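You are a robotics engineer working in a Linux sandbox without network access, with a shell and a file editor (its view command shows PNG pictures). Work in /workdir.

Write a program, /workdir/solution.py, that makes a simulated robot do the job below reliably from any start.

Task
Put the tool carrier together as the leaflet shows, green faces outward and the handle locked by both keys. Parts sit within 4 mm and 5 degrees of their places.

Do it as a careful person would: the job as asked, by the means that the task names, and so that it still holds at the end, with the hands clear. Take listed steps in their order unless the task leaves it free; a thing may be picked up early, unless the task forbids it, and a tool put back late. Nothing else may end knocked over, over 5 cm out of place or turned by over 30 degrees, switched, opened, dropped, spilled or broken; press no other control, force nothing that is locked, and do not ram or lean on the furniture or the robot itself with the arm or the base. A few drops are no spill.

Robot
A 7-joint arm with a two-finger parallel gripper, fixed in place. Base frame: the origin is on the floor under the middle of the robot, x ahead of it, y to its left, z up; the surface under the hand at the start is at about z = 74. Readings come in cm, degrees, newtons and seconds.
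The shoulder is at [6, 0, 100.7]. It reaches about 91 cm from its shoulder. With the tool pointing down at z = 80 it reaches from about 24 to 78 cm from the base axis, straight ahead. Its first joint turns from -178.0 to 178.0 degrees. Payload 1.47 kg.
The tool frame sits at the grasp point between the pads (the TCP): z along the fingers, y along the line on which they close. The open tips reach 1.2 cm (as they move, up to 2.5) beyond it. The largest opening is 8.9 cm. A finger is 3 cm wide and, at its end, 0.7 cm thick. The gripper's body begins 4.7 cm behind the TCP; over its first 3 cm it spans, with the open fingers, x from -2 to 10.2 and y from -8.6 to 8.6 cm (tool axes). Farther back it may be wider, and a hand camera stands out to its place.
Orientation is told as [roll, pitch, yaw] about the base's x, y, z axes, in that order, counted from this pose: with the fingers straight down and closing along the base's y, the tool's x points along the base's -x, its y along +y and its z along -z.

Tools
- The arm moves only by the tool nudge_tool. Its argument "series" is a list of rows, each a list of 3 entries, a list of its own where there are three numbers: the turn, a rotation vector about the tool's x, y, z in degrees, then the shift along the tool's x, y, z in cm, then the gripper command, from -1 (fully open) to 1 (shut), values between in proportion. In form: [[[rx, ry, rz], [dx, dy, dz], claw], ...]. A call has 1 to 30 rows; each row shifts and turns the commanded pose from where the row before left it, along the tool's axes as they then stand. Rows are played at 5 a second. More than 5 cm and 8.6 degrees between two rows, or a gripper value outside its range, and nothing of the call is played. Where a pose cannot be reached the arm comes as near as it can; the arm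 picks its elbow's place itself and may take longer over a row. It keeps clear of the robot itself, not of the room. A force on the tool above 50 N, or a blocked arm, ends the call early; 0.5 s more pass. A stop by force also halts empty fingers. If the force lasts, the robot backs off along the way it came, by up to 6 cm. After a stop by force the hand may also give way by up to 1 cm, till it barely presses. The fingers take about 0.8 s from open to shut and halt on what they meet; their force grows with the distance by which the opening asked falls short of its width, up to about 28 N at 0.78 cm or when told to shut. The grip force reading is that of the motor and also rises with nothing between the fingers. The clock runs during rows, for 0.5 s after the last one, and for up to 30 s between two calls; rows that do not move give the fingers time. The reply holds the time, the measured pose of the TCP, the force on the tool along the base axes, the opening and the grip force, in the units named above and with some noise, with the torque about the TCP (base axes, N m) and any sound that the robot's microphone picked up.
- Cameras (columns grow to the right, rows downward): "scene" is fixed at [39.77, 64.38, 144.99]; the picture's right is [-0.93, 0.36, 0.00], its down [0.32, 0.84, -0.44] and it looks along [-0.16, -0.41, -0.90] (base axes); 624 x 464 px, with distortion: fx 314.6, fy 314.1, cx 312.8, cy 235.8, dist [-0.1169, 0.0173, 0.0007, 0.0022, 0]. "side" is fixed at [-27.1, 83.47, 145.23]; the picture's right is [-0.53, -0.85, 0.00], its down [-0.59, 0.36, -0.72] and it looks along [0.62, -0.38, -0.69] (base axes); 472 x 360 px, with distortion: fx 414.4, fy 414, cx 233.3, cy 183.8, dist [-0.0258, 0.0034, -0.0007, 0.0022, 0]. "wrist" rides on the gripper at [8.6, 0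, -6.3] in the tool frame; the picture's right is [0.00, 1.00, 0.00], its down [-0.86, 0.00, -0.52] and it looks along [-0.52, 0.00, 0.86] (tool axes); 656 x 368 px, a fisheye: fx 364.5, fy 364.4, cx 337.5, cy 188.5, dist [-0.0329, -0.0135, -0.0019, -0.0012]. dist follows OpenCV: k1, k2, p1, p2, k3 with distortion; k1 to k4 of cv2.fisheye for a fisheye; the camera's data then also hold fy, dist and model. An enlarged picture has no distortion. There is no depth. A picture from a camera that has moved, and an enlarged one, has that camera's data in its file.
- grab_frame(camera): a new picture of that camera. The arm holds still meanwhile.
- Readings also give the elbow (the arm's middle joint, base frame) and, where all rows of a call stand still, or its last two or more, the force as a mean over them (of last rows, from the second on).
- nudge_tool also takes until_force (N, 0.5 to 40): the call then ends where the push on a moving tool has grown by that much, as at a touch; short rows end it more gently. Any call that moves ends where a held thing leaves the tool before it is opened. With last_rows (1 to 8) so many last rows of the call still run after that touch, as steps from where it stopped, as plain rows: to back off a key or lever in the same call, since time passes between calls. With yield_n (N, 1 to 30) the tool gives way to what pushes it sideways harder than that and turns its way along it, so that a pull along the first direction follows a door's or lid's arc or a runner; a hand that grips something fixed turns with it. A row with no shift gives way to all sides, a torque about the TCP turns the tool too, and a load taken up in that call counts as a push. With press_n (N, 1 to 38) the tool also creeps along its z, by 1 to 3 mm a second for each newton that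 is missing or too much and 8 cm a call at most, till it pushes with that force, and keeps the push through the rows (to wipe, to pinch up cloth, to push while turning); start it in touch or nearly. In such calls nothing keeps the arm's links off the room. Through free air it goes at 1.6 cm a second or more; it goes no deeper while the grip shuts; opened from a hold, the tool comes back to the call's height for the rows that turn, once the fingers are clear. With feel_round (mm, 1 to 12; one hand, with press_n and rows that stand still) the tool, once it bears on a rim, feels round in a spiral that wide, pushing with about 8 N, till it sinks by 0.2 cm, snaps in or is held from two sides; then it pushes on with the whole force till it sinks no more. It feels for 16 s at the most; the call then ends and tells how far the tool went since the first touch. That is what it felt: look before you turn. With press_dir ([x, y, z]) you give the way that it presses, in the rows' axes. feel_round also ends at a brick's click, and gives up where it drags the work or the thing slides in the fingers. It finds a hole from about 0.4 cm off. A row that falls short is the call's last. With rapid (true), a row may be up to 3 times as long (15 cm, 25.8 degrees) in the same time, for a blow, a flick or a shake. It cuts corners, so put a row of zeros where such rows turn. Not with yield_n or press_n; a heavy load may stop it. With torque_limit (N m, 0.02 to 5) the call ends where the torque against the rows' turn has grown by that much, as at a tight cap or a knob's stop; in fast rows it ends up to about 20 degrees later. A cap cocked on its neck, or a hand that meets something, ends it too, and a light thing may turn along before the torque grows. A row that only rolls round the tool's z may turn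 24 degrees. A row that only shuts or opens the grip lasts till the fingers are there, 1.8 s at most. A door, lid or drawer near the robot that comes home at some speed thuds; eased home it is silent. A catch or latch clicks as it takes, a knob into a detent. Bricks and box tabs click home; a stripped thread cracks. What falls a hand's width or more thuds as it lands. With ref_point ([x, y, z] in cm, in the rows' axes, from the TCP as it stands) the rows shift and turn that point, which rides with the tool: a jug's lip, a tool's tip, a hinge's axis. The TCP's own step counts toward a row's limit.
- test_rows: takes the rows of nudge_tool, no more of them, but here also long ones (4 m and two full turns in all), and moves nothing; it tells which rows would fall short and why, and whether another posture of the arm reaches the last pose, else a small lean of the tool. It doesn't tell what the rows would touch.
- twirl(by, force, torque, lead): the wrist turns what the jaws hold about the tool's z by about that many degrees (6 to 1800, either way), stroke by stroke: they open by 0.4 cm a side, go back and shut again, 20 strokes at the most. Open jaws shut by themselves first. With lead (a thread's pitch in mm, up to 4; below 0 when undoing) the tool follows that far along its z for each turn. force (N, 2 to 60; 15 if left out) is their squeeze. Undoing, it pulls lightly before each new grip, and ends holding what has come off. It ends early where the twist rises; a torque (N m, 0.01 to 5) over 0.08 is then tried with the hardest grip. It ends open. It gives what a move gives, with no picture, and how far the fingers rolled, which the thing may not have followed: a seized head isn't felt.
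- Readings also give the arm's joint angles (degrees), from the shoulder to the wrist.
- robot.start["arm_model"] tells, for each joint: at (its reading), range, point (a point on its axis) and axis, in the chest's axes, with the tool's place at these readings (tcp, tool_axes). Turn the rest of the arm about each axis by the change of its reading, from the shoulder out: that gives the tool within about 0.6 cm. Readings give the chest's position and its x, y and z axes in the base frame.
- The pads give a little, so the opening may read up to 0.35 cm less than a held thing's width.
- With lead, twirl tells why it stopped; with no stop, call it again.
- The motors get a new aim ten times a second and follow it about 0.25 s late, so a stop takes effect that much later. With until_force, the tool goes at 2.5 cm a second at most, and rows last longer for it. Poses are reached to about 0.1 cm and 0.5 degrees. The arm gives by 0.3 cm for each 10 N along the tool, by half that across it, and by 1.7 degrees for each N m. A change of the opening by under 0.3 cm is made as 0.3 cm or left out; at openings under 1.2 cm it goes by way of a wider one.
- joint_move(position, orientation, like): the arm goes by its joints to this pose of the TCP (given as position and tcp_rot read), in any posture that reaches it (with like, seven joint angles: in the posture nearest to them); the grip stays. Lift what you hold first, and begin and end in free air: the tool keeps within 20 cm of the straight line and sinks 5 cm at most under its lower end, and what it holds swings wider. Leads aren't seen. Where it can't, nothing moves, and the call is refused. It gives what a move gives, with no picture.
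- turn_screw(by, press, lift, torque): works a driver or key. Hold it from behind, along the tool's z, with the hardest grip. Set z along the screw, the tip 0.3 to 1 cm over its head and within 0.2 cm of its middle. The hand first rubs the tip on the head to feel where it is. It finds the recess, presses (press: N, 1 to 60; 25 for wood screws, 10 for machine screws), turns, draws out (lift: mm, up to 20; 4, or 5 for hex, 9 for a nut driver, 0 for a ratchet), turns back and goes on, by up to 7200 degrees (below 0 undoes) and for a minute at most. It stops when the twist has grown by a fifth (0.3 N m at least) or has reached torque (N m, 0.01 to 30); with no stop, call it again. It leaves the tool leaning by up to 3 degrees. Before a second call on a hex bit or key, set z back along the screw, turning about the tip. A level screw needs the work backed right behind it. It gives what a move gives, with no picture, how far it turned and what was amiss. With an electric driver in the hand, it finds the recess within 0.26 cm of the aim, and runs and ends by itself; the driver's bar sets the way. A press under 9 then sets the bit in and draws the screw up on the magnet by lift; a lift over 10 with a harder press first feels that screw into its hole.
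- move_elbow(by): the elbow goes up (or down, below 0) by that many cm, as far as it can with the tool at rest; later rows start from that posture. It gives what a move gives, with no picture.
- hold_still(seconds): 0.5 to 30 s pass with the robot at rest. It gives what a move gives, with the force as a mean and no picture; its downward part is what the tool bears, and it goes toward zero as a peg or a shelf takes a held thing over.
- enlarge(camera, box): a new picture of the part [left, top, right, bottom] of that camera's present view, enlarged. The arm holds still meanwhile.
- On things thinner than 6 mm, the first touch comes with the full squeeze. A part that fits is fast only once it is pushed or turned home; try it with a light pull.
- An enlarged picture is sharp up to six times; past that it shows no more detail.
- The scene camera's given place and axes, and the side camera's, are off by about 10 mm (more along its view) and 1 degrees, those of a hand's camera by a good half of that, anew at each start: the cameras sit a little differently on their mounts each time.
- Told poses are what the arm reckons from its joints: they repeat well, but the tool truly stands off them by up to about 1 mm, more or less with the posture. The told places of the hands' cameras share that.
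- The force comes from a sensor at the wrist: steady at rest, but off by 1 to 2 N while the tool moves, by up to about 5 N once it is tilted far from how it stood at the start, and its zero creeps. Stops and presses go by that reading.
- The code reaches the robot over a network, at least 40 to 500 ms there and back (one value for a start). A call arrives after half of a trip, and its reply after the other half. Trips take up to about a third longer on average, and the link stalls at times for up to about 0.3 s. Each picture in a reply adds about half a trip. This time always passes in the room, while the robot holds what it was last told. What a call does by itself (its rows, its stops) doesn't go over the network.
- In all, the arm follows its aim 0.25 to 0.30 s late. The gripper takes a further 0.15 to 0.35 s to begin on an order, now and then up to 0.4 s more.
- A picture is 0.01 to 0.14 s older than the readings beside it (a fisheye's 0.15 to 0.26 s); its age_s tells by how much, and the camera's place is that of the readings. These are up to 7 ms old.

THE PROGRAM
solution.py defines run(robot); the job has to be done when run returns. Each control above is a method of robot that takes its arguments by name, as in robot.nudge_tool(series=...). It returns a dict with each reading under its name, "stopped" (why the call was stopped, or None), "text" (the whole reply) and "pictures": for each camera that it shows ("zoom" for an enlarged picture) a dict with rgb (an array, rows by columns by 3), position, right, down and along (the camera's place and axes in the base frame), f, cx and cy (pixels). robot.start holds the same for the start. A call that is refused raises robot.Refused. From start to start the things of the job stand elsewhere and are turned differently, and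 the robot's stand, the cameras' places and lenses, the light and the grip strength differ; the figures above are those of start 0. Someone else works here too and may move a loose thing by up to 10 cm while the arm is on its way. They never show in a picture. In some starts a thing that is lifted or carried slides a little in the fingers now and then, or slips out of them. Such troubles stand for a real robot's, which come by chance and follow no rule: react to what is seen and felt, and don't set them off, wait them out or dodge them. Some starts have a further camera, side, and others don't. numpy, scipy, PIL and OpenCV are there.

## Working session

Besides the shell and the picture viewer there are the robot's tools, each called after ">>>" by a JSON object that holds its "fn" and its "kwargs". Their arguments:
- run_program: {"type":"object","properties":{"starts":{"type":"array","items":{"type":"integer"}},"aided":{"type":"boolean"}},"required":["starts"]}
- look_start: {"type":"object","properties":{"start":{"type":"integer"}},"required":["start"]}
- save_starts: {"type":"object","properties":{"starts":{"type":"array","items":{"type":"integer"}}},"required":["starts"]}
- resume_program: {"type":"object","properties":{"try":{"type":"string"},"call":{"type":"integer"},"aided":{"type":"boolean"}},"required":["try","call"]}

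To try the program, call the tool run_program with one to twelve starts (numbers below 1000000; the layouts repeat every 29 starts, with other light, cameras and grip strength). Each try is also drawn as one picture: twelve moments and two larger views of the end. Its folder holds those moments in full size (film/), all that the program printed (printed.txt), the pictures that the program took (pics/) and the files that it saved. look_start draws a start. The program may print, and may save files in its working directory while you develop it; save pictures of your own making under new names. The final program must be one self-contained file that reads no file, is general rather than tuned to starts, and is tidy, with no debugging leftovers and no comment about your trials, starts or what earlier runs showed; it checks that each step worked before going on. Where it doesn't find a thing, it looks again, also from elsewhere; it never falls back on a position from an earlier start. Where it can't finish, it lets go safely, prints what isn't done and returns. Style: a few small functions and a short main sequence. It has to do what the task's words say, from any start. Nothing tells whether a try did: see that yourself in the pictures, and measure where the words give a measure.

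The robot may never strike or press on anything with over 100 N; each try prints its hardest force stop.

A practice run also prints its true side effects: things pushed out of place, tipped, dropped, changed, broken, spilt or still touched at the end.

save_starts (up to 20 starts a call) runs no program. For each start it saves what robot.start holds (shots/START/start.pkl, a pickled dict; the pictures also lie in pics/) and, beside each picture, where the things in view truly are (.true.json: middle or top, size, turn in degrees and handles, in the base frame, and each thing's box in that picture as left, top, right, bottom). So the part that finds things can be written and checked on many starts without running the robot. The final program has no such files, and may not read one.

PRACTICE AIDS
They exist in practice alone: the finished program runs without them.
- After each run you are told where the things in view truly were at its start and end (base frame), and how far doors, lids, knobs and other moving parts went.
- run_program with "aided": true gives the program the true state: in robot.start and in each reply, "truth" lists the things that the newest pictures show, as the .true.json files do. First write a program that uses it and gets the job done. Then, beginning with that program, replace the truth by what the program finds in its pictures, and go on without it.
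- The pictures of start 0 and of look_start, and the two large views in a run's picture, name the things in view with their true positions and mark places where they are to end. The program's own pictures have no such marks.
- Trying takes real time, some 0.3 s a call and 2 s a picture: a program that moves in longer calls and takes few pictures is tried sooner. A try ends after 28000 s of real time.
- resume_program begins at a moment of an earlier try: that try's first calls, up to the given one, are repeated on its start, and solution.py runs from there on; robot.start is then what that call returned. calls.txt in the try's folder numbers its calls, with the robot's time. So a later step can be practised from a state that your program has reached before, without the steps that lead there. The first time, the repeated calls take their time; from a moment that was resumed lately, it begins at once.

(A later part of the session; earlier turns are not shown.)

```bash
cd /workdir; wc -l src/*.py; ls runs | tail -20; cat src/10_base.py src/20_shapes.py
```

```text
    90 src/10_base.py
     8 src/15_note.py
   179 src/20_shapes.py
   114 src/30_arm.py
   578 src/40_see.py
   331 src/50_plan.py
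   695 src/60_work.py
    26 src/hooks_bar.py
   102 src/hooks_dev.py
    18 src/hooks_elbow.py
    17 src/hooks_hand.py
    21 src/hooks_ramp.py
    17 src/hooks_survey.py
  2196 total
040_start24
040_start25
040_start26
040_start27
041_start21
042_start21
043_start12
043_start16
043_start22
043_start26
043_start3
043_start7
044_start1
044_start13
044_start5
044_start9
045_start18
045_start20
045_start5
045_start9
"""Puts the wooden tool carrier together in the order of its leaflet.

Lengths are in cm, angles in degrees, and a pose is a 4 x 4 matrix in the base frame.
"""
from collections import namedtuple
from contextlib import suppress
from functools import lru_cache
from itertools import combinations, permutations, product

import cv2
import numpy as np
from scipy import fft, ndimage
from scipy.optimize import least_squares
from scipy.spatial import ConvexHull, cKDTree
from scipy.spatial.transform import Rotation

inv, norm = np.linalg.inv, np.linalg.norm

TABLE = 74.0
SHOULDER = np.array([6.0, 0.0, 100.7])
FULL_OPEN = 8.88
DOWN = np.diag([-1.0, 1.0, -1.0, 1.0])
CAMERA = np.array([[0, -0.8561, -0.5168, 8.635], [1, 0, 0, 0], [0, -0.5168, 0.8561, -6.32], [0, 0, 0, 1]])


class Trouble(Exception):
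    """A step did not work."""


# ---------------------------------------------------------------- poses

def shift(x=0.0, y=0.0, z=0.0):
    T = np.eye(4)
    T[:3, 3] = x, y, z
    return T


def turn(x=0.0, y=0.0, z=0.0):
    T = np.eye(4)
    T[:3, :3] = Rotation.from_rotvec([x, y, z], degrees=True).as_matrix()
    return T


SAME, REVERSED = turn(), turn(z=180)


def twist(v):
    return shift(*v[:3]) @ turn(*v[3:])


def untwist(T):
    return np.r_[T[:3, 3], Rotation.from_matrix(T[:3, :3]).as_rotvec(degrees=True)]


def apply(T, points):
    return points @ T[:3, :3].T + T[:3, 3]


def unit(v):
    return v / (norm(v, axis=-1, keepdims=True) + 1e-12)


def wrap(angle):
    return (angle + 180) % 360 - 180


def heading(v):
    return np.degrees(np.arctan2(v[1], v[0]))


def gap(A, B):
    """Distance and angle between two poses."""
    v = untwist(inv(A) @ B)
    return norm(v[:3]), norm(v[3:])


def upward(pose):
    """The axis of a part that points up."""
    k = np.argmax(abs(pose[2, :3]))
    return np.sign(pose[2, k]) * np.eye(3)[k]


def upright(pose):
    return upward(pose)[2] > 0


def around(bearing, radius, z):
    return shift(*SHOULDER[:2], z) @ turn(z=bearing) @ shift(radius)


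# ---------------------------------------------------------------- shapes

WOOD, GREEN, RED, ANY = range(4)


def slab(profile, y0, y1):
    """Corners of a convex (x, z) profile drawn out along y."""
    return np.array([(x, y, z) for x, z in profile for y in (y0, y1)], float)


def block(x0, x1, y0, y1, z0, z1):
    return slab(product((x0, x1), (z0, z1)), y0, y1)


def pair(corners):
    return [corners, corners * [-1, 1, 1]]


def even(half):
    return half + [(-x, z) for x, z in half]


class Solid:
    """A body of convex pieces, each with a colour."""

    def __init__(self, *groups):
        self.pieces = [p for _, pieces in groups for p in pieces]
        self.colours = [colour for colour, pieces in groups for _ in pieces]
        self.planes = [np.unique(ConvexHull(p).equations.round(6) + 0.0, axis=0) for p in self.pieces]
        self.corners = np.vstack(self.pieces)
        self.size = np.ptp(self.corners, axis=0)
        self.middle = (self.corners.min(0) + self.corners.max(0)) / 2
        self.firsts = np.cumsum([0] + [len(p) for p in self.planes[:-1]])
        self.all_planes = np.vstack(self.planes)

    def distances(self, points):
        """How far each point lies outside each piece."""
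        return np.maximum.reduceat(points @ self.all_planes[:, :3].T + self.all_planes[:, 3], self.firsts, axis=1)

    def hides(self, points, eye):
        """Which points the body hides from the eye."""
        height = points @ self.all_planes[:, :3].T + self.all_planes[:, 3] + 0.02
        slope = (eye - points) @ self.all_planes[:, :3].T + 1e-12
        enter = np.maximum.reduceat(np.where(slope < 0, -height / slope, 0), self.firsts, axis=1)
        leave = np.minimum.reduceat(np.where(slope > 0, -height / slope, 1), self.firsts, axis=1)
        return (np.maximum(enter, 0) < np.minimum(leave, 1)).any(1)


class Shape(Solid):
    """A solid with points along its edges (to see it by) and on its skin (to keep clear of it)."""

    def __init__(self, *groups, bevel=0.06):
        super().__init__(*groups)
        self.bevel = bevel
        self.edges = np.vstack([self.edge_points(k) for k in range(len(self.pieces))])
        skins = [self.skin_points(k) for k in range(len(self.pieces))]
        self.skin = np.vstack(skins)
        self.skin_colours = np.repeat(self.colours, [len(s) for s in skins])
        self.cloud = np.vstack([self.corners, self.edges[::10, 0], self.skin[:, 0]])

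    def edge_points(self, k):
        """Rows of point, direction and the two face normals; seams within one colour are left out."""
        corners, planes, rows = self.pieces[k], self.planes[k], []
        on = abs(corners @ planes[:, :3].T + planes[:, 3]) < 1e-3
        for i, j in combinations(range(len(planes)), 2):
            ends = corners[on[:, i] & on[:, j]]
            if len(ends) == 2 and norm(ends[1] - ends[0]) > 0.38:
                length, way = norm(ends[1] - ends[0]), unit(ends[1] - ends[0])
                for s in np.linspace(0.12, length - 0.12, int(7 + 12 * length ** 0.75)):
                    rows.append([ends[0] + s * way, way, planes[i, :3], planes[j, :3]])
        rows = np.array(rows)
        real = np.ones(len(rows), bool)
        for a, b in ((rows[:, 2], rows[:, 3]), (rows[:, 3], rows[:, 2])):
            beyond = rows[:, 0] + 0.04 * unit(b - a * (a * b).sum(1, keepdims=True)) - 0.02 * a
            real &= self.distances(beyond)[:, np.equal(self.colours, self.colours[k])].min(1) > 0
        return rows[real]

    def skin_points(self, k):
        """Rows of point and normal."""
        corners, rows = self.pieces[k], []
        spans = zip(corners.min(0), corners.max(0))
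        grid = np.array(list(product(*[np.linspace(a + 0.2, b - 0.2, int(1.5 + b - a)) for a, b in spans])))
        for plane in self.planes[k]:
            points = grid - (grid @ plane[:3] + plane[3])[:, None] * plane[:3]
            points = points[np.unique(np.round(points / 0.8), axis=0, return_index=True)[1]]
            bare = self.distances(points + 0.05 * plane[:3]).min(1) > 0
            rows += [[p, plane[:3]] for p in points[bare & (self.distances(points)[:, k] < 1e-3)]]
        return np.array(rows).reshape(-1, 2, 3)


def side_layer(y0, y1, middle):
    return (middle + pair(block(8.57, 10.03, y0, y1, 3.2, 6.4))
            + pair(slab([(10.03, 0), (11.4, 0), (11.4, 6), (11, 6.4), (10.03, 6.4)], y0, y1)))


# Every part stands on z = 0, is longest along x and is gripped across y.
END = Shape((WOOD, [block(-6.8, 6.8, -0.7, 0.7, 0, 3.2), block(-4.55, 4.55, 0.7, 2.1, 0, 1.2),
                    slab(even([(4.6, 3.2), (4.6, 6.4), (4.3, 7.85), (3.11, 11.5)]), -0.7, 0.7),
                    slab(even([(2.26, 14.1), (2.19, 14.3), (1.45, 15)]), -0.7, 0.7)]
             + pair(slab([(1.1, 11.5), (3.11, 11.5), (2.26, 14.1), (1.1, 14.1)], -0.7, 0.7))
             + pair(slab([(5.87, 3.2), (6.8, 3.2), (6.8, 6.2), (6.6, 6.4), (6.07, 6.4), (5.87, 6.2)], -0.7, 0.7))),
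            bevel=0.08)
SLAT = Shape((WOOD, [block(-8.54, 8.54, -1.5, 1.5, 0, 1.4)]))
SIDE = Shape((GREEN, side_layer(-0.6, 0.2, [block(-8.57, 8.57, -0.6, 0.2, 0, 6.4)])),
             (WOOD, side_layer(0.2, 0.6, [slab(even([(2.97, 0), (2.97, 6.23), (2.8, 6.4)]), 0.2, 0.6)]
                               + pair(slab([(3.83, 0), (3.83, 6.23), (4, 6.4), (8.57, 6.4), (8.57, 0)], 0.2, 0.6)))),
             bevel=0.04)
DIVIDER = Shape((WOOD, [block(-5, 5, -0.4, 0.4, 0, 3.2)]
                 + pair(slab([(1.24, 3.2), (1.24, 3.65), (1.39, 3.8), (5, 3.8), (5, 3.2)], -0.4, 0.4))), bevel=0.04)
HOLDER = Shape((RED, [block(-5, 5, -1.2, 1.2, 0.6, 1.6), block(-2.95, 2.95, -1.2, 1.2, 0, 0.6)]
                + pair(block(3.86, 5, -1.2, 1.2, 0, 0.6))), bevel=0.04)
CHEEK = slab([(0.43, 0), (0.43, 2.08), (0.55, 2.2), (0.9, 2.2), (0.9, 0)], 9.8, 11.1)[:, [1, 0, 2]]
BAR = Shape((RED, [slab(even([(10.03, 0), (10.03, 2.08), (9.91, 2.2)]), -0.9, 0.9)] + pair(CHEEK) + pair(CHEEK * [1, -1, 1])
             + pair(np.vstack([slab([(10.89, 0), (10.89, 2.08), (11.01, 2.2), (12, 2.2), (12, 0)], -0.9, 0.9),
                               block(12, 12.8, -0.65, 0.65, 0.25, 1.95)[4:]]))), bevel=0.1)
KEY = Shape((RED, [np.vstack([block(-1.2, 1.2, -0.3, 0.3, 3.3, 5.5), block(-1.1, 1.1, -0.4, 0.4, 3.3, 5.5),
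                              block(-1.1, 1.1, -0.3, 0.3, 3.2, 5.6)]),
                   np.vstack([block(-0.4, 0.4, -0.4, 0.4, 0.6, 3.2), slab([(-0.22, 0), (0.22, 0)], -0.22, 0.22)])]), bevel=0)
STAND = Shape((WOOD, [block(-8.4, 8.4, -3.8, 3.8, 0, 0.5)]
               + [block(-8.4, 8.4, *y, 0.5, 1.9) for y in ((-3.8, -2.88), (-1.93, 1.93), (2.88, 3.8))]
               + [block(*x, y, y + 0.95, 0.5, 1.9) for x in ((-8.4, -7.5), (2.75, 5.92), (6.88, 8.4)) for y in (-2.88, 1.93)]),
              bevel=0.04)
IN_STAND = [(shape, shift(x, y, 0.5)) for shape, x in ((DIVIDER, -2.4), (KEY, 6.4)) for y in (-2.4, 2.4)]
FULL_STAND = Shape((WOOD, [block(-8.4, 8.4, -3.8, 3.8, 0, 1.9)]),
                   *[(s.colours[0], [apply(T, p) for p in s.pieces]) for s, T in IN_STAND])
LOPSIDED = END, SIDE, STAND, FULL_STAND
KIT = {SIDE: 2, END: 2, STAND: 1, SLAT: 3, BAR: 1, HOLDER: 1, DIVIDER: 2, KEY: 2}
NAMES = {END: "end", SLAT: "slat", SIDE: "side", DIVIDER: "divider", HOLDER: "bit holder", BAR: "handle bar", KEY: "key",
         STAND: "stand", FULL_STAND: "stand"}

# The ways in which a part can lie: upright, upside down and flat; and how it stands on end.
LYING, ON_END = [turn(x=angle) for angle in (0, 180, 90, -90)], [turn(y=90), turn(y=-90)]


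def resting(shape, rotation):
    """The pose in which the shape, turned like this, lies about the origin on z = 0."""
    return shift(*-apply(rotation, shape.middle)[:2], -apply(rotation, shape.corners)[:, 2].min()) @ rotation


def tip_depth(width):
    """How far the finger tips stand out beyond the TCP."""
    return np.sqrt(5.5 ** 2 - (width / 2 - 0.83) ** 2) - 2.97


@lru_cache(None)
def gripper(width):
    """The hand in the tool's axes: fingers, knuckles, body, wrist and camera."""
    y, z = width / 2, tip_depth(width)
    knuckle = y + 5.25 - 0.13 * width
    finger = [block(-1.55, 1.55, y, y + 0.7, z - 1.2, z), block(-1.55, 1.55, y, y + 1.5, z - 4.4, z - 0.85),
              np.vstack([block(-1.55, 1.55, y + 0.3, y + 1.7, z - 6, z - 4), block(-1.55, 1.55, y, y + 3.2, -6, z - 5.9)]),
              block(-0.65, 0.65, y + 2, knuckle, -7.5, z - 6.2 - 0.12 * width)]
    body = [np.vstack([block(-2.5, 2.5, -5.1, 5.1, -6, -4.7), block(-3.75, 3.75, -4.6, 4.6, -15, -14)]),
            block(-3.8, 3.8, -5.2, 5.2, -30, -15), block(-5.6, -3, -1.6, 1.6, -12, -8.3),
            slab([(7.2, -7.7), (8.5, -9.8), (10.75, -8.55), (9.5, -6.5)], -1.25, 1.25),
            slab([(3, -12.7), (3, -11.4), (8, -8.6), (8, -9.5)], -0.5, 0.5)]
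    return Solid((ANY, finger + [p * [1, -1, 1] for p in finger] + body))


class Part:
    def __init__(self, name, shape, pose):
        self.name, self.shape, self.pose = name, shape, pose

    def cloud(self):
        return apply(self.pose, self.shape.cloud)

    def middle(self):
        return apply(self.pose, self.shape.middle)

    def point(self, x=0.0, y=0.0, z=0.0):
        return apply(self.pose, np.array([x, y, z]))

    def in_stand(self):
        return self.shape in (DIVIDER, KEY) and upright(self.pose) and abs(self.pose[2, 3] - TABLE - 0.5) < 0.3

    def at(self, pose):
        return Part(self.name, self.shape, pose)
```

```bash
cd /workdir; cat src/30_arm.py src/15_note.py src/hooks_dev.py src/build.sh
```

```text
# ---------------------------------------------------------------- the arm

def wrist_joint(tool):
    """Where the joint before the last lies: behind the hand and towards the shoulder."""
    axis = tool[:3, 2]
    behind = tool[:3, 3] - 24.7 * axis
    return behind + 7.6 * unit(np.cross(axis, np.cross(SHOULDER - behind, axis)))


def spare_reach(tool):
    """How much farther the arm could stretch, or fold, with the tool at this pose."""
    wrist = wrist_joint(tool) - SHOULDER
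    return min(64.9 - norm(wrist), norm(wrist[:2]) - 16, norm(tool[:2, 3] - SHOULDER[:2]) - 21)


def polar(tool):
    """Bearing, radius, height, roll of the last joint and lean of a tool pose."""
    offset = tool[:3, 3] - SHOULDER
    bearing = heading(offset)
    axis = (turn(z=-bearing) @ tool)[:3, 2]
    lean = unit(np.cross([0, 0, -1], axis)) * np.degrees(np.arccos(np.clip(-axis[2], -1, 1)))
    roll = heading((turn(*-lean) @ turn(z=-bearing) @ tool)[:3, 0])
    return np.array([bearing, norm(offset[:2]), tool[2, 3], roll, *lean[:2]])


def unpolar(v):
    return around(*v[:3]) @ turn(*v[4:]) @ turn(z=v[3] + 180) @ DOWN


def aimed(spot, roll, pitch, height):
    """The tool pose at which the camera looks at a spot from this far above it."""
    tool = turn(z=heading(spot - SHOULDER) + roll + 180) @ DOWN @ turn(y=pitch)
    camera = tool @ CAMERA
    return shift(*(spot - camera[:3, 3] + camera[:3, 2] * height / camera[2, 2])) @ tool


def line(start, goal, step=3.5):
    """Poses on the straight way to goal, a row apart."""
    distance, angle = gap(start, goal)
    n = max(1, int(np.ceil(max(distance / step, angle / min(8.0, 4 * step)))))
    v = untwist(inv(start) @ goal)
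    return [start @ twist(v * k / n) for k in range(1, n + 1)]


def sweep(start, goal):
    """Poses on a straight way that turns the tool so that the last joint stays in its range."""
    a, b = polar(start), polar(goal)

    def between(t):
        offset = start[:3, 3] * (1 - t) + goal[:3, 3] * t - SHOULDER
        return unpolar([heading(offset), max(norm(offset[:2]), min(a[1], b[1], 42)), *(a + (b - a) * t)[2:]])

    steps = np.array([gap(between(k / 8), between((k + 1) / 8)) for k in range(8)])
    n = max(1, int(np.ceil(8 * (steps / [4.0, 7.5]).max())))
    return [between(k / n) for k in range(1, n + 1)]


class Arm:
    """Plays poses as rows and keeps the latest readings."""

    def __init__(self, robot):
        self.robot = robot
        self.width = FULL_OPEN
        self.read(robot.start)
        self.aim = self.pose

    def read(self, reply):
        self.reply = reply
        lean = Rotation.from_euler("xyz", reply["tcp_rot"], degrees=True).as_rotvec(degrees=True)
        self.pose = shift(*reply["position"]) @ turn(*lean) @ DOWN
        self.opening = reply["opening"]
        self.force = np.array(reply["ft_force"])
        return reply["stopped"]

    def play(self, poses, width=None, rest=1, **guard):
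        """Runs through the poses; gives the reason if the robot stopped early."""
        self.width = self.width if width is None else width
        claw = float(np.clip(1 - 2 * self.width / FULL_OPEN, -1, 1))
        poses = [self.aim] + list(poses)
        steps = [untwist(inv(a) @ b) for a, b in zip(poses, poses[1:])] + [np.zeros(6)] * rest
        rows = [[v[3:].tolist(), v[:3].tolist(), claw] for v in steps]
        for k in range(0, len(rows), 30):
            stopped = self.read(self.robot.nudge_tool(series=rows[k:k + 30], **guard))
            if stopped:
                break
        # The motors leave out the very smallest steps; asking for these again would only make them hunt.
        way, spin = untwist(inv(self.pose) @ poses[-1]).reshape(2, 3)
        self.aim = self.pose @ shift(*unit(way) * min(norm(way) / 2, 0.04)) @ turn(*unit(spin) * min(norm(spin), 0.28))
        return stopped

    def go(self, goal, step=3.5, **options):
        stopped = self.play(line(self.pose, goal, step), **options)
        note("   go", untwist(inv(goal) @ self.pose), self.force, stopped and stopped[:60] or "")
        return stopped

    def jaws(self, width):
        self.play([], width)

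    def raise_elbow(self):
        """Brings the elbow back to the top if it has drifted to one side. The hand must be well clear of things."""
        if abs(self.reply["joint angles"][2]) > 30:
            bearing, _, _, roll = polar(self.pose)[:4]
            with suppress(self.robot.Refused):
                self.read(self.robot.joint_move(position=self.reply["position"], orientation=self.reply["tcp_rot"],
                                                like=[bearing, 20, 0, 90, 0, 70, -roll]))
                self.aim = self.pose
            note("   elbow", self.reply["joint angles"])

    def picture(self, width):
        """The middle of the wrist camera's view, this many pixels wide and free of distortion."""
        box = [337 - width // 2, 0, 337 + width // 2, 368]
        return self.robot.enlarge(camera="wrist", box=box)["pictures"]["zoom"]


LOG = []


def note(*a):
    LOG.append(" ".join(np.array2string(x, precision=2, suppress_small=True) if isinstance(x, np.ndarray) else
                        "%.2f" % x if isinstance(x, (float, np.floating)) else str(x) for x in a).replace("np.float64", ""))


import pickle, time, traceback, os
SHAPES = dict(END=END, SLAT=SLAT, SIDE=SIDE, DIVIDER=DIVIDER, HOLDER=HOLDER, BAR=BAR, KEY=KEY, STAND=STAND)
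class Enough(Exception): pass
class Counted:
    def __init__(s, robot): s.r, s.calls, s.pics, s.start, s.log, s.Refused, s.truth = robot, 0, 0, robot.start, [], robot.Refused, []
    def __getattr__(s, k):
        def f(**a):
            rep = getattr(s.r, k)(**a); s.calls += 1
            s.log.append((k, a, {x: y for x, y in rep.items() if x != 'pictures'}))
            if rep.get('truth'): s.truth = rep['truth']
            if rep.get('stopped'): note('   STOP', s.calls, rep['stopped'][:90])
            if 'sound' in rep['text'] or 'hear' in rep['text']: note('   SOUND', s.calls, rep['text'][-200:])
            return rep
        return f
def dump(bench):
    ix = lambda p: None if p is None else bench.parts.index(p)
    return dict(mount=bench.mount, parts=[(p.name, [k for k, v in SHAPES.items() if v is p.shape][0], p.pose) for p in bench.parts],
                built=[ix(p) for p in bench.built], site=bench.site, held=ix(bench.held), in_hand=bench.in_hand, grip=bench.grip and tuple(bench.grip),
                lost=[(p.name, [k for k, v in SHAPES.items() if v is p.shape][0], p.pose) for p in bench.lost], taken_from=bench.taken_from, as_taken=bench.as_taken, width=bench.arm.width, calls=bench.arm.robot.calls, tool=bench.arm.pose)
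def load(bench, d):
    bench.parts = [Part(n, SHAPES[k], T) for n, k, T in d['parts']]
    bench.built = [bench.parts[k] for k in d['built']]
    bench.held = None if d['held'] is None else bench.parts[d['held']]
    for k in ('mount', 'site', 'in_hand', 'clutter', 'bare', 'grip', 'taken_from', 'as_taken'): setattr(bench, k, d.get(k))
    bench.grip = Grip(*bench.grip) if isinstance(bench.grip, tuple) else None
    bench.lost = [Part(n, SHAPES[k], T) for n, k, T in d.get('lost', [])]; bench.ever_bare = d.get('ever_bare', d.get('bare', np.zeros(1)) > 0)
    bench.arm.width = d['width']; bench.arm.robot.calls = d['calls'] - 1
N, LAST = [0, 0, 0, 0], []
def pack(v): return dict(jpg=cv2.imencode('.jpg', v.rgb, [1, 97, cv2.IMWRITE_JPEG_SAMPLING_FACTOR, 0x111111])[1], f=v.focus, c=v.centre, told=v.told, opening=v.opening)
def keep_view(bench, v): LAST[:] = LAST[-1:] + [(v, dump(bench))]
def keep_tour(bench, views):
    N[1] += 1; note('tour', N[1], 'call', bench.arm.robot.calls)
    pickle.dump(dict(dump(bench), views=[pack(v) for v in views]), open('tour%d.pkl' % N[1], 'wb'))
def keep_close(bench, views):
    pickle.dump(dict(views=[pack(v) for v in views], lost=[(p.name, p.pose) for p in bench.lost], ever_bare=bench.ever_bare), open('close%d.pkl' % N[1], 'wb'))
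def note_stock(bench):
    tr = bench.arm.robot.truth; pickle.dump(tr, open('truth%d.pkl' % N[1], 'wb'))
    note('mount', untwist(bench.mount), len(bench.parts), 'missing', [NAMES[s] for s in missing(bench.parts)])
    for p in bench.loose():
        ts = [t for t in tr if p.name.split()[-1] in t['name'].split()[-1]]
        tilt = np.degrees(np.arccos(np.clip(p.pose[2, 2], -1, 1)))
        t = min(ts, key=lambda t: norm(p.middle() - t['centre'])) if ts else dict(centre=p.middle(), tilt=tilt)
        e = norm(p.middle() - t['centre'])
        if p.shape is not STAND and (e > 0.3 or tilt > 2 or t['tilt'] > 2): note('  STOCK', p.name, p.middle(), p.pose[2, :3], 'err', e, 'tilt', tilt, t['tilt'])
    flush()
def flush(): open('log.txt', 'w').write('\n'.join(LOG) + '\n')
def snapshot(bench, what):
    v, pre = LAST[-1]; N[0] += 1
    LOG[-1] += ' #%d' % N[0]
    truth = bench.arm.robot.truth
    if what == 'measure' and truth:
        h = bench.held; t = min(truth, key=lambda t: norm(h.middle() - t['centre']))
        c = h.cloud(); R = turn(z=heading(bench.arm.pose[:, 1]) - 90)[:3, :3]
        note('   truth', t['name'], (t['centre'] - h.middle()) @ R, 'tilt', t['tilt'], 'z', np.array(t['foot_top_z']) - [c[:, 2].min(), c[:, 2].max()])
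    flush()
    pickle.dump(dict(dump(bench), what=what, pre=pre, truth=truth, other=pack(LAST[0][0]) if what == 'inspect' else None, **pack(v)), open('snap%03d.pkl' % N[0], 'wb'))
def note_inspect(bench, views, before):
    for k, (p, b) in enumerate(zip(bench.built, before)):
        place = carrier_frame(bench) @ STEPS[k][1]
        off = min((untwist(inv(place) @ p.pose @ f) for f in (SAME, REVERSED)), key=lambda v: abs(v[5]))
        note('  inspect' if k == len(before) - 1 else '   also', p.name, likeness(p, views, bench.parts), 'moved', untwist(inv(b) @ p.pose), 'off', off)
def save(bench, tag=None):
    tag = tag or len(bench.built)
    if not os.path.exists('state%s.pkl' % tag): pickle.dump(dict(dump(bench), clutter=bench.clutter, bare=bench.bare, ever_bare=bench.ever_bare), open('state%s.pkl' % tag, 'wb'))
    note('== state', tag, 'call', bench.arm.robot.calls, 'time', bench.arm.reply['time'], 'cpu', round(time.process_time()))
    if tag == UNTIL: raise Enough()
def troubled(bench, trouble):
    N[2] += 1; note('TROUBLE', len(bench.built), str(trouble)[:80]); save(bench, 'T%d' % N[2]); flush()
    if N[2] >= MAX_TROUBLES: raise Enough()
real_travel, DROPPED = Bench.travel, []
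def dropping_travel(bench, goal, width=None):
    part, arm = bench.held, bench.arm
    if part and part.name in DROPS and part.name not in DROPPED and upright(bench.taken_from):
        DROPPED.append(part.name)
        poses = [p for leg in route(arm.pose, goal, arm.opening, bench.points(), part) for p in leg + [leg[-1]] * 2]
        k = np.random.default_rng().integers(0, max(1, min(14, int(DROP_SHARE * len(poses)) - 3)))
        poses = [arm.aim] + poses[:k + 4]
        steps = [untwist(inv(a) @ b) for a, b in zip(poses, poses[1:])]
        claw = 1 - 2 * (bench.grip.thickness + 0.4) / FULL_OPEN
        arm.read(arm.robot.nudge_tool(series=[[v[3:].tolist(), v[:3].tolist(), 1.0 if i < k else float(claw)] for i, v in enumerate(steps)]))
        arm.aim = arm.pose; arm.jaws(bench.grip.thickness + 1); arm.go(shift(z=3) @ arm.pose); arm.jaws(0)
        note('DEVDROP', part.name, k, arm.pose[:3, 3]); bench.moved()
    real_travel(bench, goal, width)
Bench.travel = dropping_travel
real_stock, real_run = take_stock, run
def take_stock(bench, stagger):
    global RESUME
    stagger += bool(RESUME) or N[3] > 0; N[3] += bool(RESUME)
    if RESUME:
        import glob
        f = min(glob.glob('/workdir/runs/%s/state%s.pkl' % RESUME), key=lambda f: sum(gap(pickle.load(open(f, 'rb'))['tool'], bench.arm.pose)))
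        note('resume', f); load(bench, pickle.load(open(f, 'rb'))); RESUME = None
        if 'stateT' not in f: return
        free_hand(bench)
    real_stock(bench, stagger)
def run(robot):
    robot = Counted(robot)
    try: real_run(robot)
    except Enough: pass
    except Exception:
        note(traceback.format_exc()[-900:]); print(LOG[-1][-150:])
    flush(); pickle.dump(robot.log, open('calls.pkl', 'wb'))
#!/bin/bash
# build.sh [resume-tuple] [until] [max troubles]
cd /workdir/src; (cat [0-9]*.py; echo "RESUME = ${1:-None}"; echo "UNTIL = ${2:-13}"; echo "MAX_TROUBLES = ${3:-5}"; echo "DROPS = ${4:-()}"; echo "DROP_SHARE = ${5:-0.7}"; cat hooks_dev.py) > /workdir/solution.py; python3 -m py_compile /workdir/solution.py
```

```bash
cd /workdir; sed -n 1,330p src/40_see.py
```

```text
# ---------------------------------------------------------------- seeing

ON_TABLE = np.array([1, 1, 0.02, 0.05, 0.05, 5.0])
HALF_VIEW = 29.0
CELL = 0.4
GRID = np.stack(np.meshgrid(np.arange(288) * CELL - 20, np.arange(400) * CELL - 60, indexing="ij"), -1)
LEVELS = np.arange(0, 11, CELL)
ORIGIN = np.r_[GRID[0, 0], TABLE]


def ramp(x, low, high):
    return np.clip((x - low) / (high - low), 0, 1)


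def sample(image, pixels):
    """The image's values at the pixels; 0 outside of it."""
    flat = pixels.reshape(-1, 2).astype(np.float32)
    grid = np.resize(flat, (len(flat) // 1024 + 1, 1024, 2))
    values = cv2.remap(image, grid, None, cv2.INTER_LINEAR).reshape(-1, *image.shape[2:])
    return values[:len(flat)].reshape(*pixels.shape[:-1], *image.shape[2:])


class View:
    """A wrist picture with the camera's pose."""

    def __init__(self, picture, opening, mount):
        self.rgb, self.focus = picture["rgb"], picture["f"]
        self.centre = np.array([picture["cx"], picture["cy"]])
        axes = Rotation.from_matrix(np.stack([picture[k] for k in ("right", "down", "along")], 1))
        self.told = shift(*picture["position"]) @ turn(*axes.as_rotvec(degrees=True))
        self.tool = self.told @ inv(CAMERA)
        self.opening = opening
        rays = (np.indices(self.rgb.shape[:2])[::-1].transpose(1, 2, 0) - self.centre) / self.focus
        self.framed = abs(unit(rays)[..., 1] * np.arctan(norm(rays, axis=2))) < np.radians(HALF_VIEW)
        self.smooth = cv2.GaussianBlur(np.sqrt(self.rgb.astype(np.float32)), (0, 0), 0.7)
        self.set_mount(mount)
        self.colours = (255 * self.colour_maps()).astype(np.uint8)

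    def set_mount(self, mount):
        self.pose = self.told @ mount
        self.clear = self.framed.astype(np.float32)
        self.blank(gripper(round(self.opening, 1)).pieces[:8], self.tool, 0.1)

    def blank(self, pieces, pose, margin):
        """Leaves out what these convex pieces cover."""
        for piece in pieces:
            grown = piece + margin * np.sign(piece - piece.mean(0))
            outline = np.clip(self.pixels(apply(pose, grown)), -5000, 5000).astype(np.int32)
            cv2.fillConvexPoly(self.clear, cv2.convexHull(outline), 0)

    def colours_at(self, pixels):
        return sample(self.colours, pixels) / np.float32(255)

    def pixels(self, points):
        seen = apply(inv(self.pose), points)
        return seen[..., :2] / np.maximum(seen[..., 2:], 0.1) * self.focus + self.centre

    def colour_maps(self):
        """How much each pixel looks like wood, green paint, red wood, or any colour but grey."""
        r, g, b = np.log(self.smooth.transpose(2, 0, 1) ** 2 + 4)
        red, yellow = r - g, g - b
        grey = (np.hypot(red, yellow) < 0.25) & (self.clear > 0)
        if grey.mean() > 0.05:
            red, yellow = red - np.median(red[grey]), yellow - np.median(yellow[grey])
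        tint = ramp(np.hypot(red, yellow), 0.15, 0.33)
        hue = np.degrees(np.arctan2(yellow, red))
        wood = ramp(hue, 42, 52) * ramp(hue, 115, 100)
        green = ramp(hue % 360, 100, 115) * ramp(hue % 360, 230, 200)
        return np.dstack([wood, green, ramp(hue, 58, 48) * ramp(hue, 10, 25), np.ones_like(hue)]) * tint[..., None]

    def unhidden(self, points, parts):
        """Which points lie in the picture, behind neither a finger nor a part."""
        pixels = self.pixels(points)
        shown = (sample(self.clear, pixels) > 0.99) & (abs(pixels - 327.5).max(1) < 322)
        for part in parts:
            outline = self.pixels(apply(part.pose, part.shape.corners))
            near = shown & (pixels > outline.min(0)).all(1) & (pixels < outline.max(0)).all(1)
            if near.any():
                back = inv(part.pose)
                shown[near] = ~part.shape.hides(apply(back, points[near]), apply(back, self.pose[:3, 3]))
        return shown


class Trace:
    """The edges that a part should show in a view, and the contrast found across them."""

    def __init__(self, part, view, others, reach):
        index = np.arange(0, len(part.shape.edges), int(np.clip(norm(part.middle() - view.pose[:3, 3]) / 9, 1, 4)))
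        rows = part.shape.edges[index]
        sight = unit(apply(inv(part.pose), view.pose[:3, 3]) - rows[:, 0])
        facing = np.einsum("nkj,nj->nk", rows[:, 2:], sight)
        rim = facing.prod(1) < 0
        flatness = abs((rows[:, 2] * rows[:, 3]).sum(1))
        keep = (facing.max(1) > 0) & (rim | (flatness < 0.75)) & (norm(np.cross(rows[:, 1], sight), axis=1) > 0.25)
        keep[keep] = view.unhidden(apply(part.pose, rows[keep, 0]), [part] + [p for p in others if p is not part])
        rows, sight, self.rim, sharp = rows[keep], sight[keep], rim[keep], flatness[keep] < 0.5
        self.index, self.count = index[keep], len(rows)
        if not self.count:
            return
        out = unit(np.cross(rows[:, 1], sight))
        out *= np.sign((out * (rows[:, 2] + rows[:, 3])).sum(1, keepdims=True) + 1e-9)
        cut = abs(np.einsum("nkj,nj->nk", rows[:, 2:], out)).min(1) * part.shape.bevel * self.rim * sharp
        points = rows[:, 0] - cut[:, None] * out
        self.pixels = view.pixels(apply(part.pose, points))
        way = unit(view.pixels(apply(part.pose, points + 0.01 * rows[:, 1])) - self.pixels)
        self.across = across = way[:, ::-1] * [1, -1]
        self.part, self.view, self.points = part, view, apply(part.pose, points)
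        seen = apply(inv(view.pose), self.points)
        self.scale = view.focus / seen[:, 2]
        pull = np.c_[across, -(across * seen[:, :2]).sum(1) / seen[:, 2]] * self.scale[:, None]
        self.pull = pull @ view.pose[:3, :3].T
        self.reach = np.maximum(reach * self.scale, 2.5)
        self.offsets = np.arange(-np.ceil(self.reach.max()) - 2, np.ceil(self.reach.max()) + 2.1)
        strip = self.pixels[:, None] + across[:, None] * self.offsets[:, None]
        slope = np.gradient(sum(sample(view.smooth, strip + k * way[:, None]) for k in (-2, 0, 2)) / 3, axis=1)
        self.contrast = norm(slope - 0.55 * slope.mean(2, keepdims=True), axis=2)
        self.contrast *= abs(strip - 327.5).max(2) < 324

    def slopes(self, frame):
        """How many pixels each edge point moves as the part shifts and turns in this frame."""
        pull = self.pull @ frame[:3, :3]
        return np.c_[pull, np.radians(np.cross(apply(inv(frame), self.points), pull))]

    def support(self, frame, moves):
        """For each small move of the part, how much contrast its edges would lie on."""
        wide = ndimage.maximum_filter1d(self.contrast, 1 + 2 * int(np.median(self.reach) / 12 + 0.5), axis=1)
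        index = np.clip(np.rint(self.slopes(frame) @ moves.T - self.offsets[0]), 0, len(self.offsets) - 1).astype(int)
        return (0.5 + 0.5 * self.rim) @ np.take_along_axis(ramp(wide, 0.05, 0.4), index, 1)

    def nearest(self):
        """Distance in pixels to the likeliest edge in the picture, and its weight."""
        before, here, after = self.contrast[:, :-2], self.contrast[:, 1:-1], self.contrast[:, 2:]
        far = abs(self.offsets[1:-1]) / self.reach[:, None]
        score = np.minimum(here, 0.8) * np.exp(-1.4 * far ** 2) * ((here >= before) & (here > after) & (far <= 1))
        best = np.arange(self.count), score.argmax(1)
        bend = np.minimum(before[best] - 2 * here[best] + after[best], -1e-6)
        offset = self.offsets[1:-1][best[1]] + np.clip(0.5 * (before[best] - after[best]) / bend, -0.5, 0.5)
        return offset, ramp(here[best], 0.06, 0.3) * (score[best] > 0) * (0.4 + 0.6 * self.rim)

    def hits(self):
        """How well each point lies on an edge in the picture."""
        offset, weight = self.nearest()
        return weight * (abs(offset) < 0.8 + 0.05 * self.scale)


def traces(part, views, others, reach):
    return [t for t in (Trace(part, view, others, reach) for view in views) if t.count > 5]


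def displace(parts, frame, move):
    for part in parts:
        part.pose = frame @ twist(move) @ inv(frame) @ part.pose


def snap(parts, frame, spans, views, others):
    """Moves parts together to the best of a grid of poses; spans gives the range of each freedom of the frame."""
    moves = np.array(list(product(*[np.linspace(-s, s, 17) if s else [0] for s in spans])))
    reach = max(spans[:3]) + np.radians(max(spans[3:])) * parts[0].shape.size.max() / 2
    support = sum(t.support(frame, moves) for part in parts for t in traces(part, views, others, reach))
    displace(parts, frame, moves[np.argmax(support - 1e-6 * norm(moves, axis=1))])


def weights(trace, offset, weight):
    noise = 0.4 + 0.025 * trace.scale
    return weight / (1 + (offset / np.maximum(trace.reach / 4, noise)) ** 2) / noise ** 2 / 10


def settle(groups, views, others, reaches=(0.3, 0.18, 0.12)):
    """Fits poses to the edges nearby. A group holds parts that move as one, a frame, and the slack in that frame."""
    slack = np.concatenate([group[2] for group in groups])
    moved = np.zeros(len(slack))
    for reach in reaches:
        found = [(np.hstack([t.slopes(frame) * (part in parts) for parts, frame, _ in groups]), t, *t.nearest())
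                 for part in {p for group in groups for p in group[0]} for t in traces(part, views, others, reach)]
        move = np.zeros(len(slack))
        for _ in range(4):
            stiffness, force = np.diag(slack ** -2.0), -moved / slack ** 2
            for slopes, trace, offset, weight in found:
                weighted = slopes.T * weights(trace, offset - slopes @ move, weight)
                stiffness, force = stiffness + weighted @ slopes, force + weighted @ offset
            move = np.linalg.solve(stiffness, force)
        moved += move
        for (parts, frame, _), v in zip(groups, move.reshape(-1, 6)):
            displace(parts, frame, v)


def evidence(parts, views, others):
    """For each edge point in view: where it lies across its edge, how well it is borne out, and how much it counts."""
    return {(k, t.view, i): row for k, part in enumerate(parts) for t in traces(part, views, others, 0.2)
            for i, *row in zip(t.index, t.pixels, t.across, t.hits(), 0.4 + 0.6 * t.rim)}


def refit(parts, frame, slack, spans, views, others, drift=0.0, margin=15):
    """Fits parts that move as one. A farther pose, sought about the drift, must beat the near one by so many edge points."""
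    moved = [part.at(shift(z=drift) @ part.pose) for part in parts]
    scene = [part for part in others if part not in parts] + moved
    for share in (1, 0.3):
        snap(moved, frame, np.multiply(spans, share), views, scene)
    settle([(moved, frame, np.maximum(slack, np.divide(spans, 3)))], views, scene, (0.18, 0.12, 0.12))
    settle([(parts, frame, slack)], views, others)
    here, there = evidence(parts, views, others), evidence(moved, views, scene)
    alike = {p for p in here.keys() & there.keys() if abs((here[p][0] - there[p][0]) @ here[p][1]) < 2}
    (near, a), (far, b) = (np.sum([rows[p][2:] for p in rows.keys() - alike] + [[4, 8]], 0) for rows in (here, there))
    note("   refit", parts[0].name, near, a, far, b, untwist(inv(frame) @ moved[0].pose @ inv(parts[0].pose) @ frame), "TAKEN" * int((far / b - near / a) * min(a, b) > margin))
    if (far / b - near / a) * min(a, b) > margin:
        for part, copy in zip(parts, moved):
            part.pose = copy.pose


def edge_share(part, views, others):
    """From 0 to 1: how well the pictures show the part's edges."""
    edges = traces(part, views, others, 0.2)
    return sum(t.hits().sum() for t in edges) / (30 + sum((0.4 + 0.6 * t.rim).sum() for t in edges))


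def likeness(part, views, others):
    """The same for its edges and, where there is no glare, its colours."""
    points, normals = apply(part.pose, part.shape.skin[:, 0]), part.shape.skin[:, 1] @ part.pose[:3, :3].T
    right, total = 0, 0.5
    for view in views:
        shown = view.unhidden(points, [part] + [p for p in others if p is not part])
        pixels = view.pixels(points[shown])
        colours = view.colours_at(pixels)[np.arange(shown.sum()), part.shape.skin_colours[shown]]
        squarely = (normals[shown] * unit(view.pose[:3, 3] - points[shown])).sum(1) ** 2
        right += squarely @ np.maximum(colours, 0.7 * (sample(view.smooth, pixels).max(1) > 14.5))
        total += squarely.sum()
    return edge_share(part, views, others) * min(1.0, 1.8 * right / total)


@lru_cache(24)
def top_map(views, height):
    """Seen from above at this height: where all views show which colour, their lines, and how many see it."""
    points = np.dstack([GRID, np.full(GRID.shape[:2], TABLE + height)]).astype(np.float32)
    colours, lines, count = np.zeros((*GRID.shape[:2], 4), np.float32), 0, 0
    least = np.full((2, *GRID.shape[:2]), 2, np.float32)
    for view in views:
        pixels = view.pixels(points)
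        shown = sample(view.clear, pixels) > 0.99
        here = view.colours_at(pixels) * shown[..., None]
        along_x, along_y = np.gradient(sample(view.smooth, pixels), axis=(0, 1))
        doubled = -((along_x + 1j * along_y) ** 2).sum(2)
        lines = lines + shown * doubled / (abs(doubled) + 0.5)
        colours, count = colours + here, count + shown
        tint = np.where(shown, here[..., ANY], 2)
        least = np.minimum(least, [tint, np.maximum(least[0], tint)])
    filled = np.where(count > 2, 0.6 * least[0] + 0.4 * least[1], np.where(count > 0, least[0], 0.5))
    colours *= filled[..., None] / np.maximum(colours[..., ANY:], 0.5)
    return colours, (lines / np.maximum(count, 2)).astype(np.complex64), count


def stencils(shape, views):
    """Pairs of a map from above and of weighted points that should lie on it where the shape is."""
    steps = np.arange(-36, 37) * CELL
    for height in (0.7, 5.5, 10.5):
        points = np.stack(np.meshgrid(steps, steps, [height], indexing="ij"), -1).reshape(-1, 3)
        cut = np.any([shape.distances(points + [0, 0, z]).min(1) < 0 for z in (0, 1)], 0)
        if cut.sum() > 20:
            ring = abs(ndimage.distance_transform_edt(~cut.reshape(len(steps), -1)).ravel() * CELL - 1.1) < 0.5
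            colours = top_map(views, height)[0]
            tinted = np.minimum(colours[..., sorted(set(shape.colours))].sum(2), colours[..., ANY])
            yield tinted, points, 0.2 * (cut / cut.sum() - ring / ring.sum())
    points, ways = shape.edges[::4, 0], shape.edges[::4, 1]
    heights = np.round(points[:, 2] / 0.35) * 0.35
    weights = (abs(ways[:, 2]) < 0.15) * np.where(heights > 0.1, 1, 0.5)
    for height in sorted(set(heights), key=lambda h: -weights[heights == h].sum())[:4]:
        yield (top_map(views, height)[1], points,
               weights * (heights == height) / weights.sum() * (ways[:, 0] - 1j * ways[:, 1]) ** 2)


def likely_poses(shape, views, allowed):
    """The poses on the table at which the shape matches the maps from above, the best first."""
    yaws = np.arange(0, 360 if shape in LOPSIDED else 180, 3)
    size = GRID.shape[:2]
    sheets = [(fft.fft2(image.astype(np.complex64)), points[weights != 0], weights[weights != 0])
              for image, points, weights in stencils(shape, views)]
    scores = []
    for yaw in yaws:
        total = 0
        for spectrum, points, weights in sheets:
            kernel = np.zeros(size, np.complex64)
            phase = np.exp(-2j * np.radians(yaw)) if np.iscomplexobj(weights) else 1
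            np.add.at(kernel, tuple(np.rint(-apply(turn(z=yaw), points)[:, :2] / CELL).astype(int).T), weights * phase)
            total = total + spectrum * fft.fft2(kernel)
        scores.append(fft.ifft2(total).real * allowed)
    scores = np.array(scores)
    peaks = np.argwhere((scores == ndimage.maximum_filter(scores, 5, mode="wrap")) & (scores > 0.4 * scores.max()))
    peaks = sorted(peaks, key=lambda p: -scores[tuple(p)])[:200]
    return [shift(*GRID[i, j], TABLE) @ turn(z=yaws[k]) for k, i, j in peaks]


def facing_views(part, views, count=5):
    """The views that show most of the part, from nearby and in their middle."""
    points = part.cloud()[::10]
    return sorted(views, key=lambda v: norm(v.pixels(part.middle()) - v.centre) / v.focus - 2 * v.unhidden(points, []).mean()
                  + norm(v.pose[:3, 3] - part.middle()) / 80)[:count]


def detect(shape, count, views, known, allowed):
    """Up to count parts of this shape that the views show standing on the table, apart from the known parts."""
    rated, sure = [], []
    for pose in likely_poses(shape, views, allowed) if count else []:
        part = Part(NAMES[shape], shape, pose)
        if len(sure) == count or len(rated) > 10 * count or any(overlap(part, other, 0.15) for other in known + sure):
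            continue
        near = facing_views(part, views)
        snap([part], pose, [0.8, 0.8, 0, 0, 0, 50 / shape.size.max()], near, known + sure)
        settle([([part], pose, ON_TABLE)], near, known + sure)
        rated.append((likeness(part, near, known + sure), part))
        if rated[-1][0] > 0.72 and not any(overlap(part, other) for other in known + sure):
            sure.append(part)
    note("detect", NAMES[shape], [round(r[0], 2) for r in rated])
    found = []
    for score, part in sorted(rated, key=lambda row: -row[0]):
        if score > 0.62 and len(found) < count and not any(overlap(part, other) for other in known + found):
            found.append(part)
    return found


def voxels(points):
    index = np.clip(np.rint((points - ORIGIN) / CELL), 0, np.r_[GRID.shape[:2], len(LEVELS)] - 1).astype(int)
    return index[..., 0], index[..., 1], index[..., 2]


def unexplained(views, known, odds):
    """Maps from above, level upon level, of the colours and lines that the known parts do not account for, weighted by odds."""
    for view in views:
        for trace in (t for part in known for t in traces(part, [view], known, 0.1)):
            for pixel in np.rint(trace.pixels).astype(int):
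                cv2.circle(view.clear, pixel, 4, 0, -1)
    colours, lines = np.zeros((*odds.shape, len(LEVELS), 4), np.float32), np.zeros((*odds.shape, len(LEVELS)), np.complex64)
```

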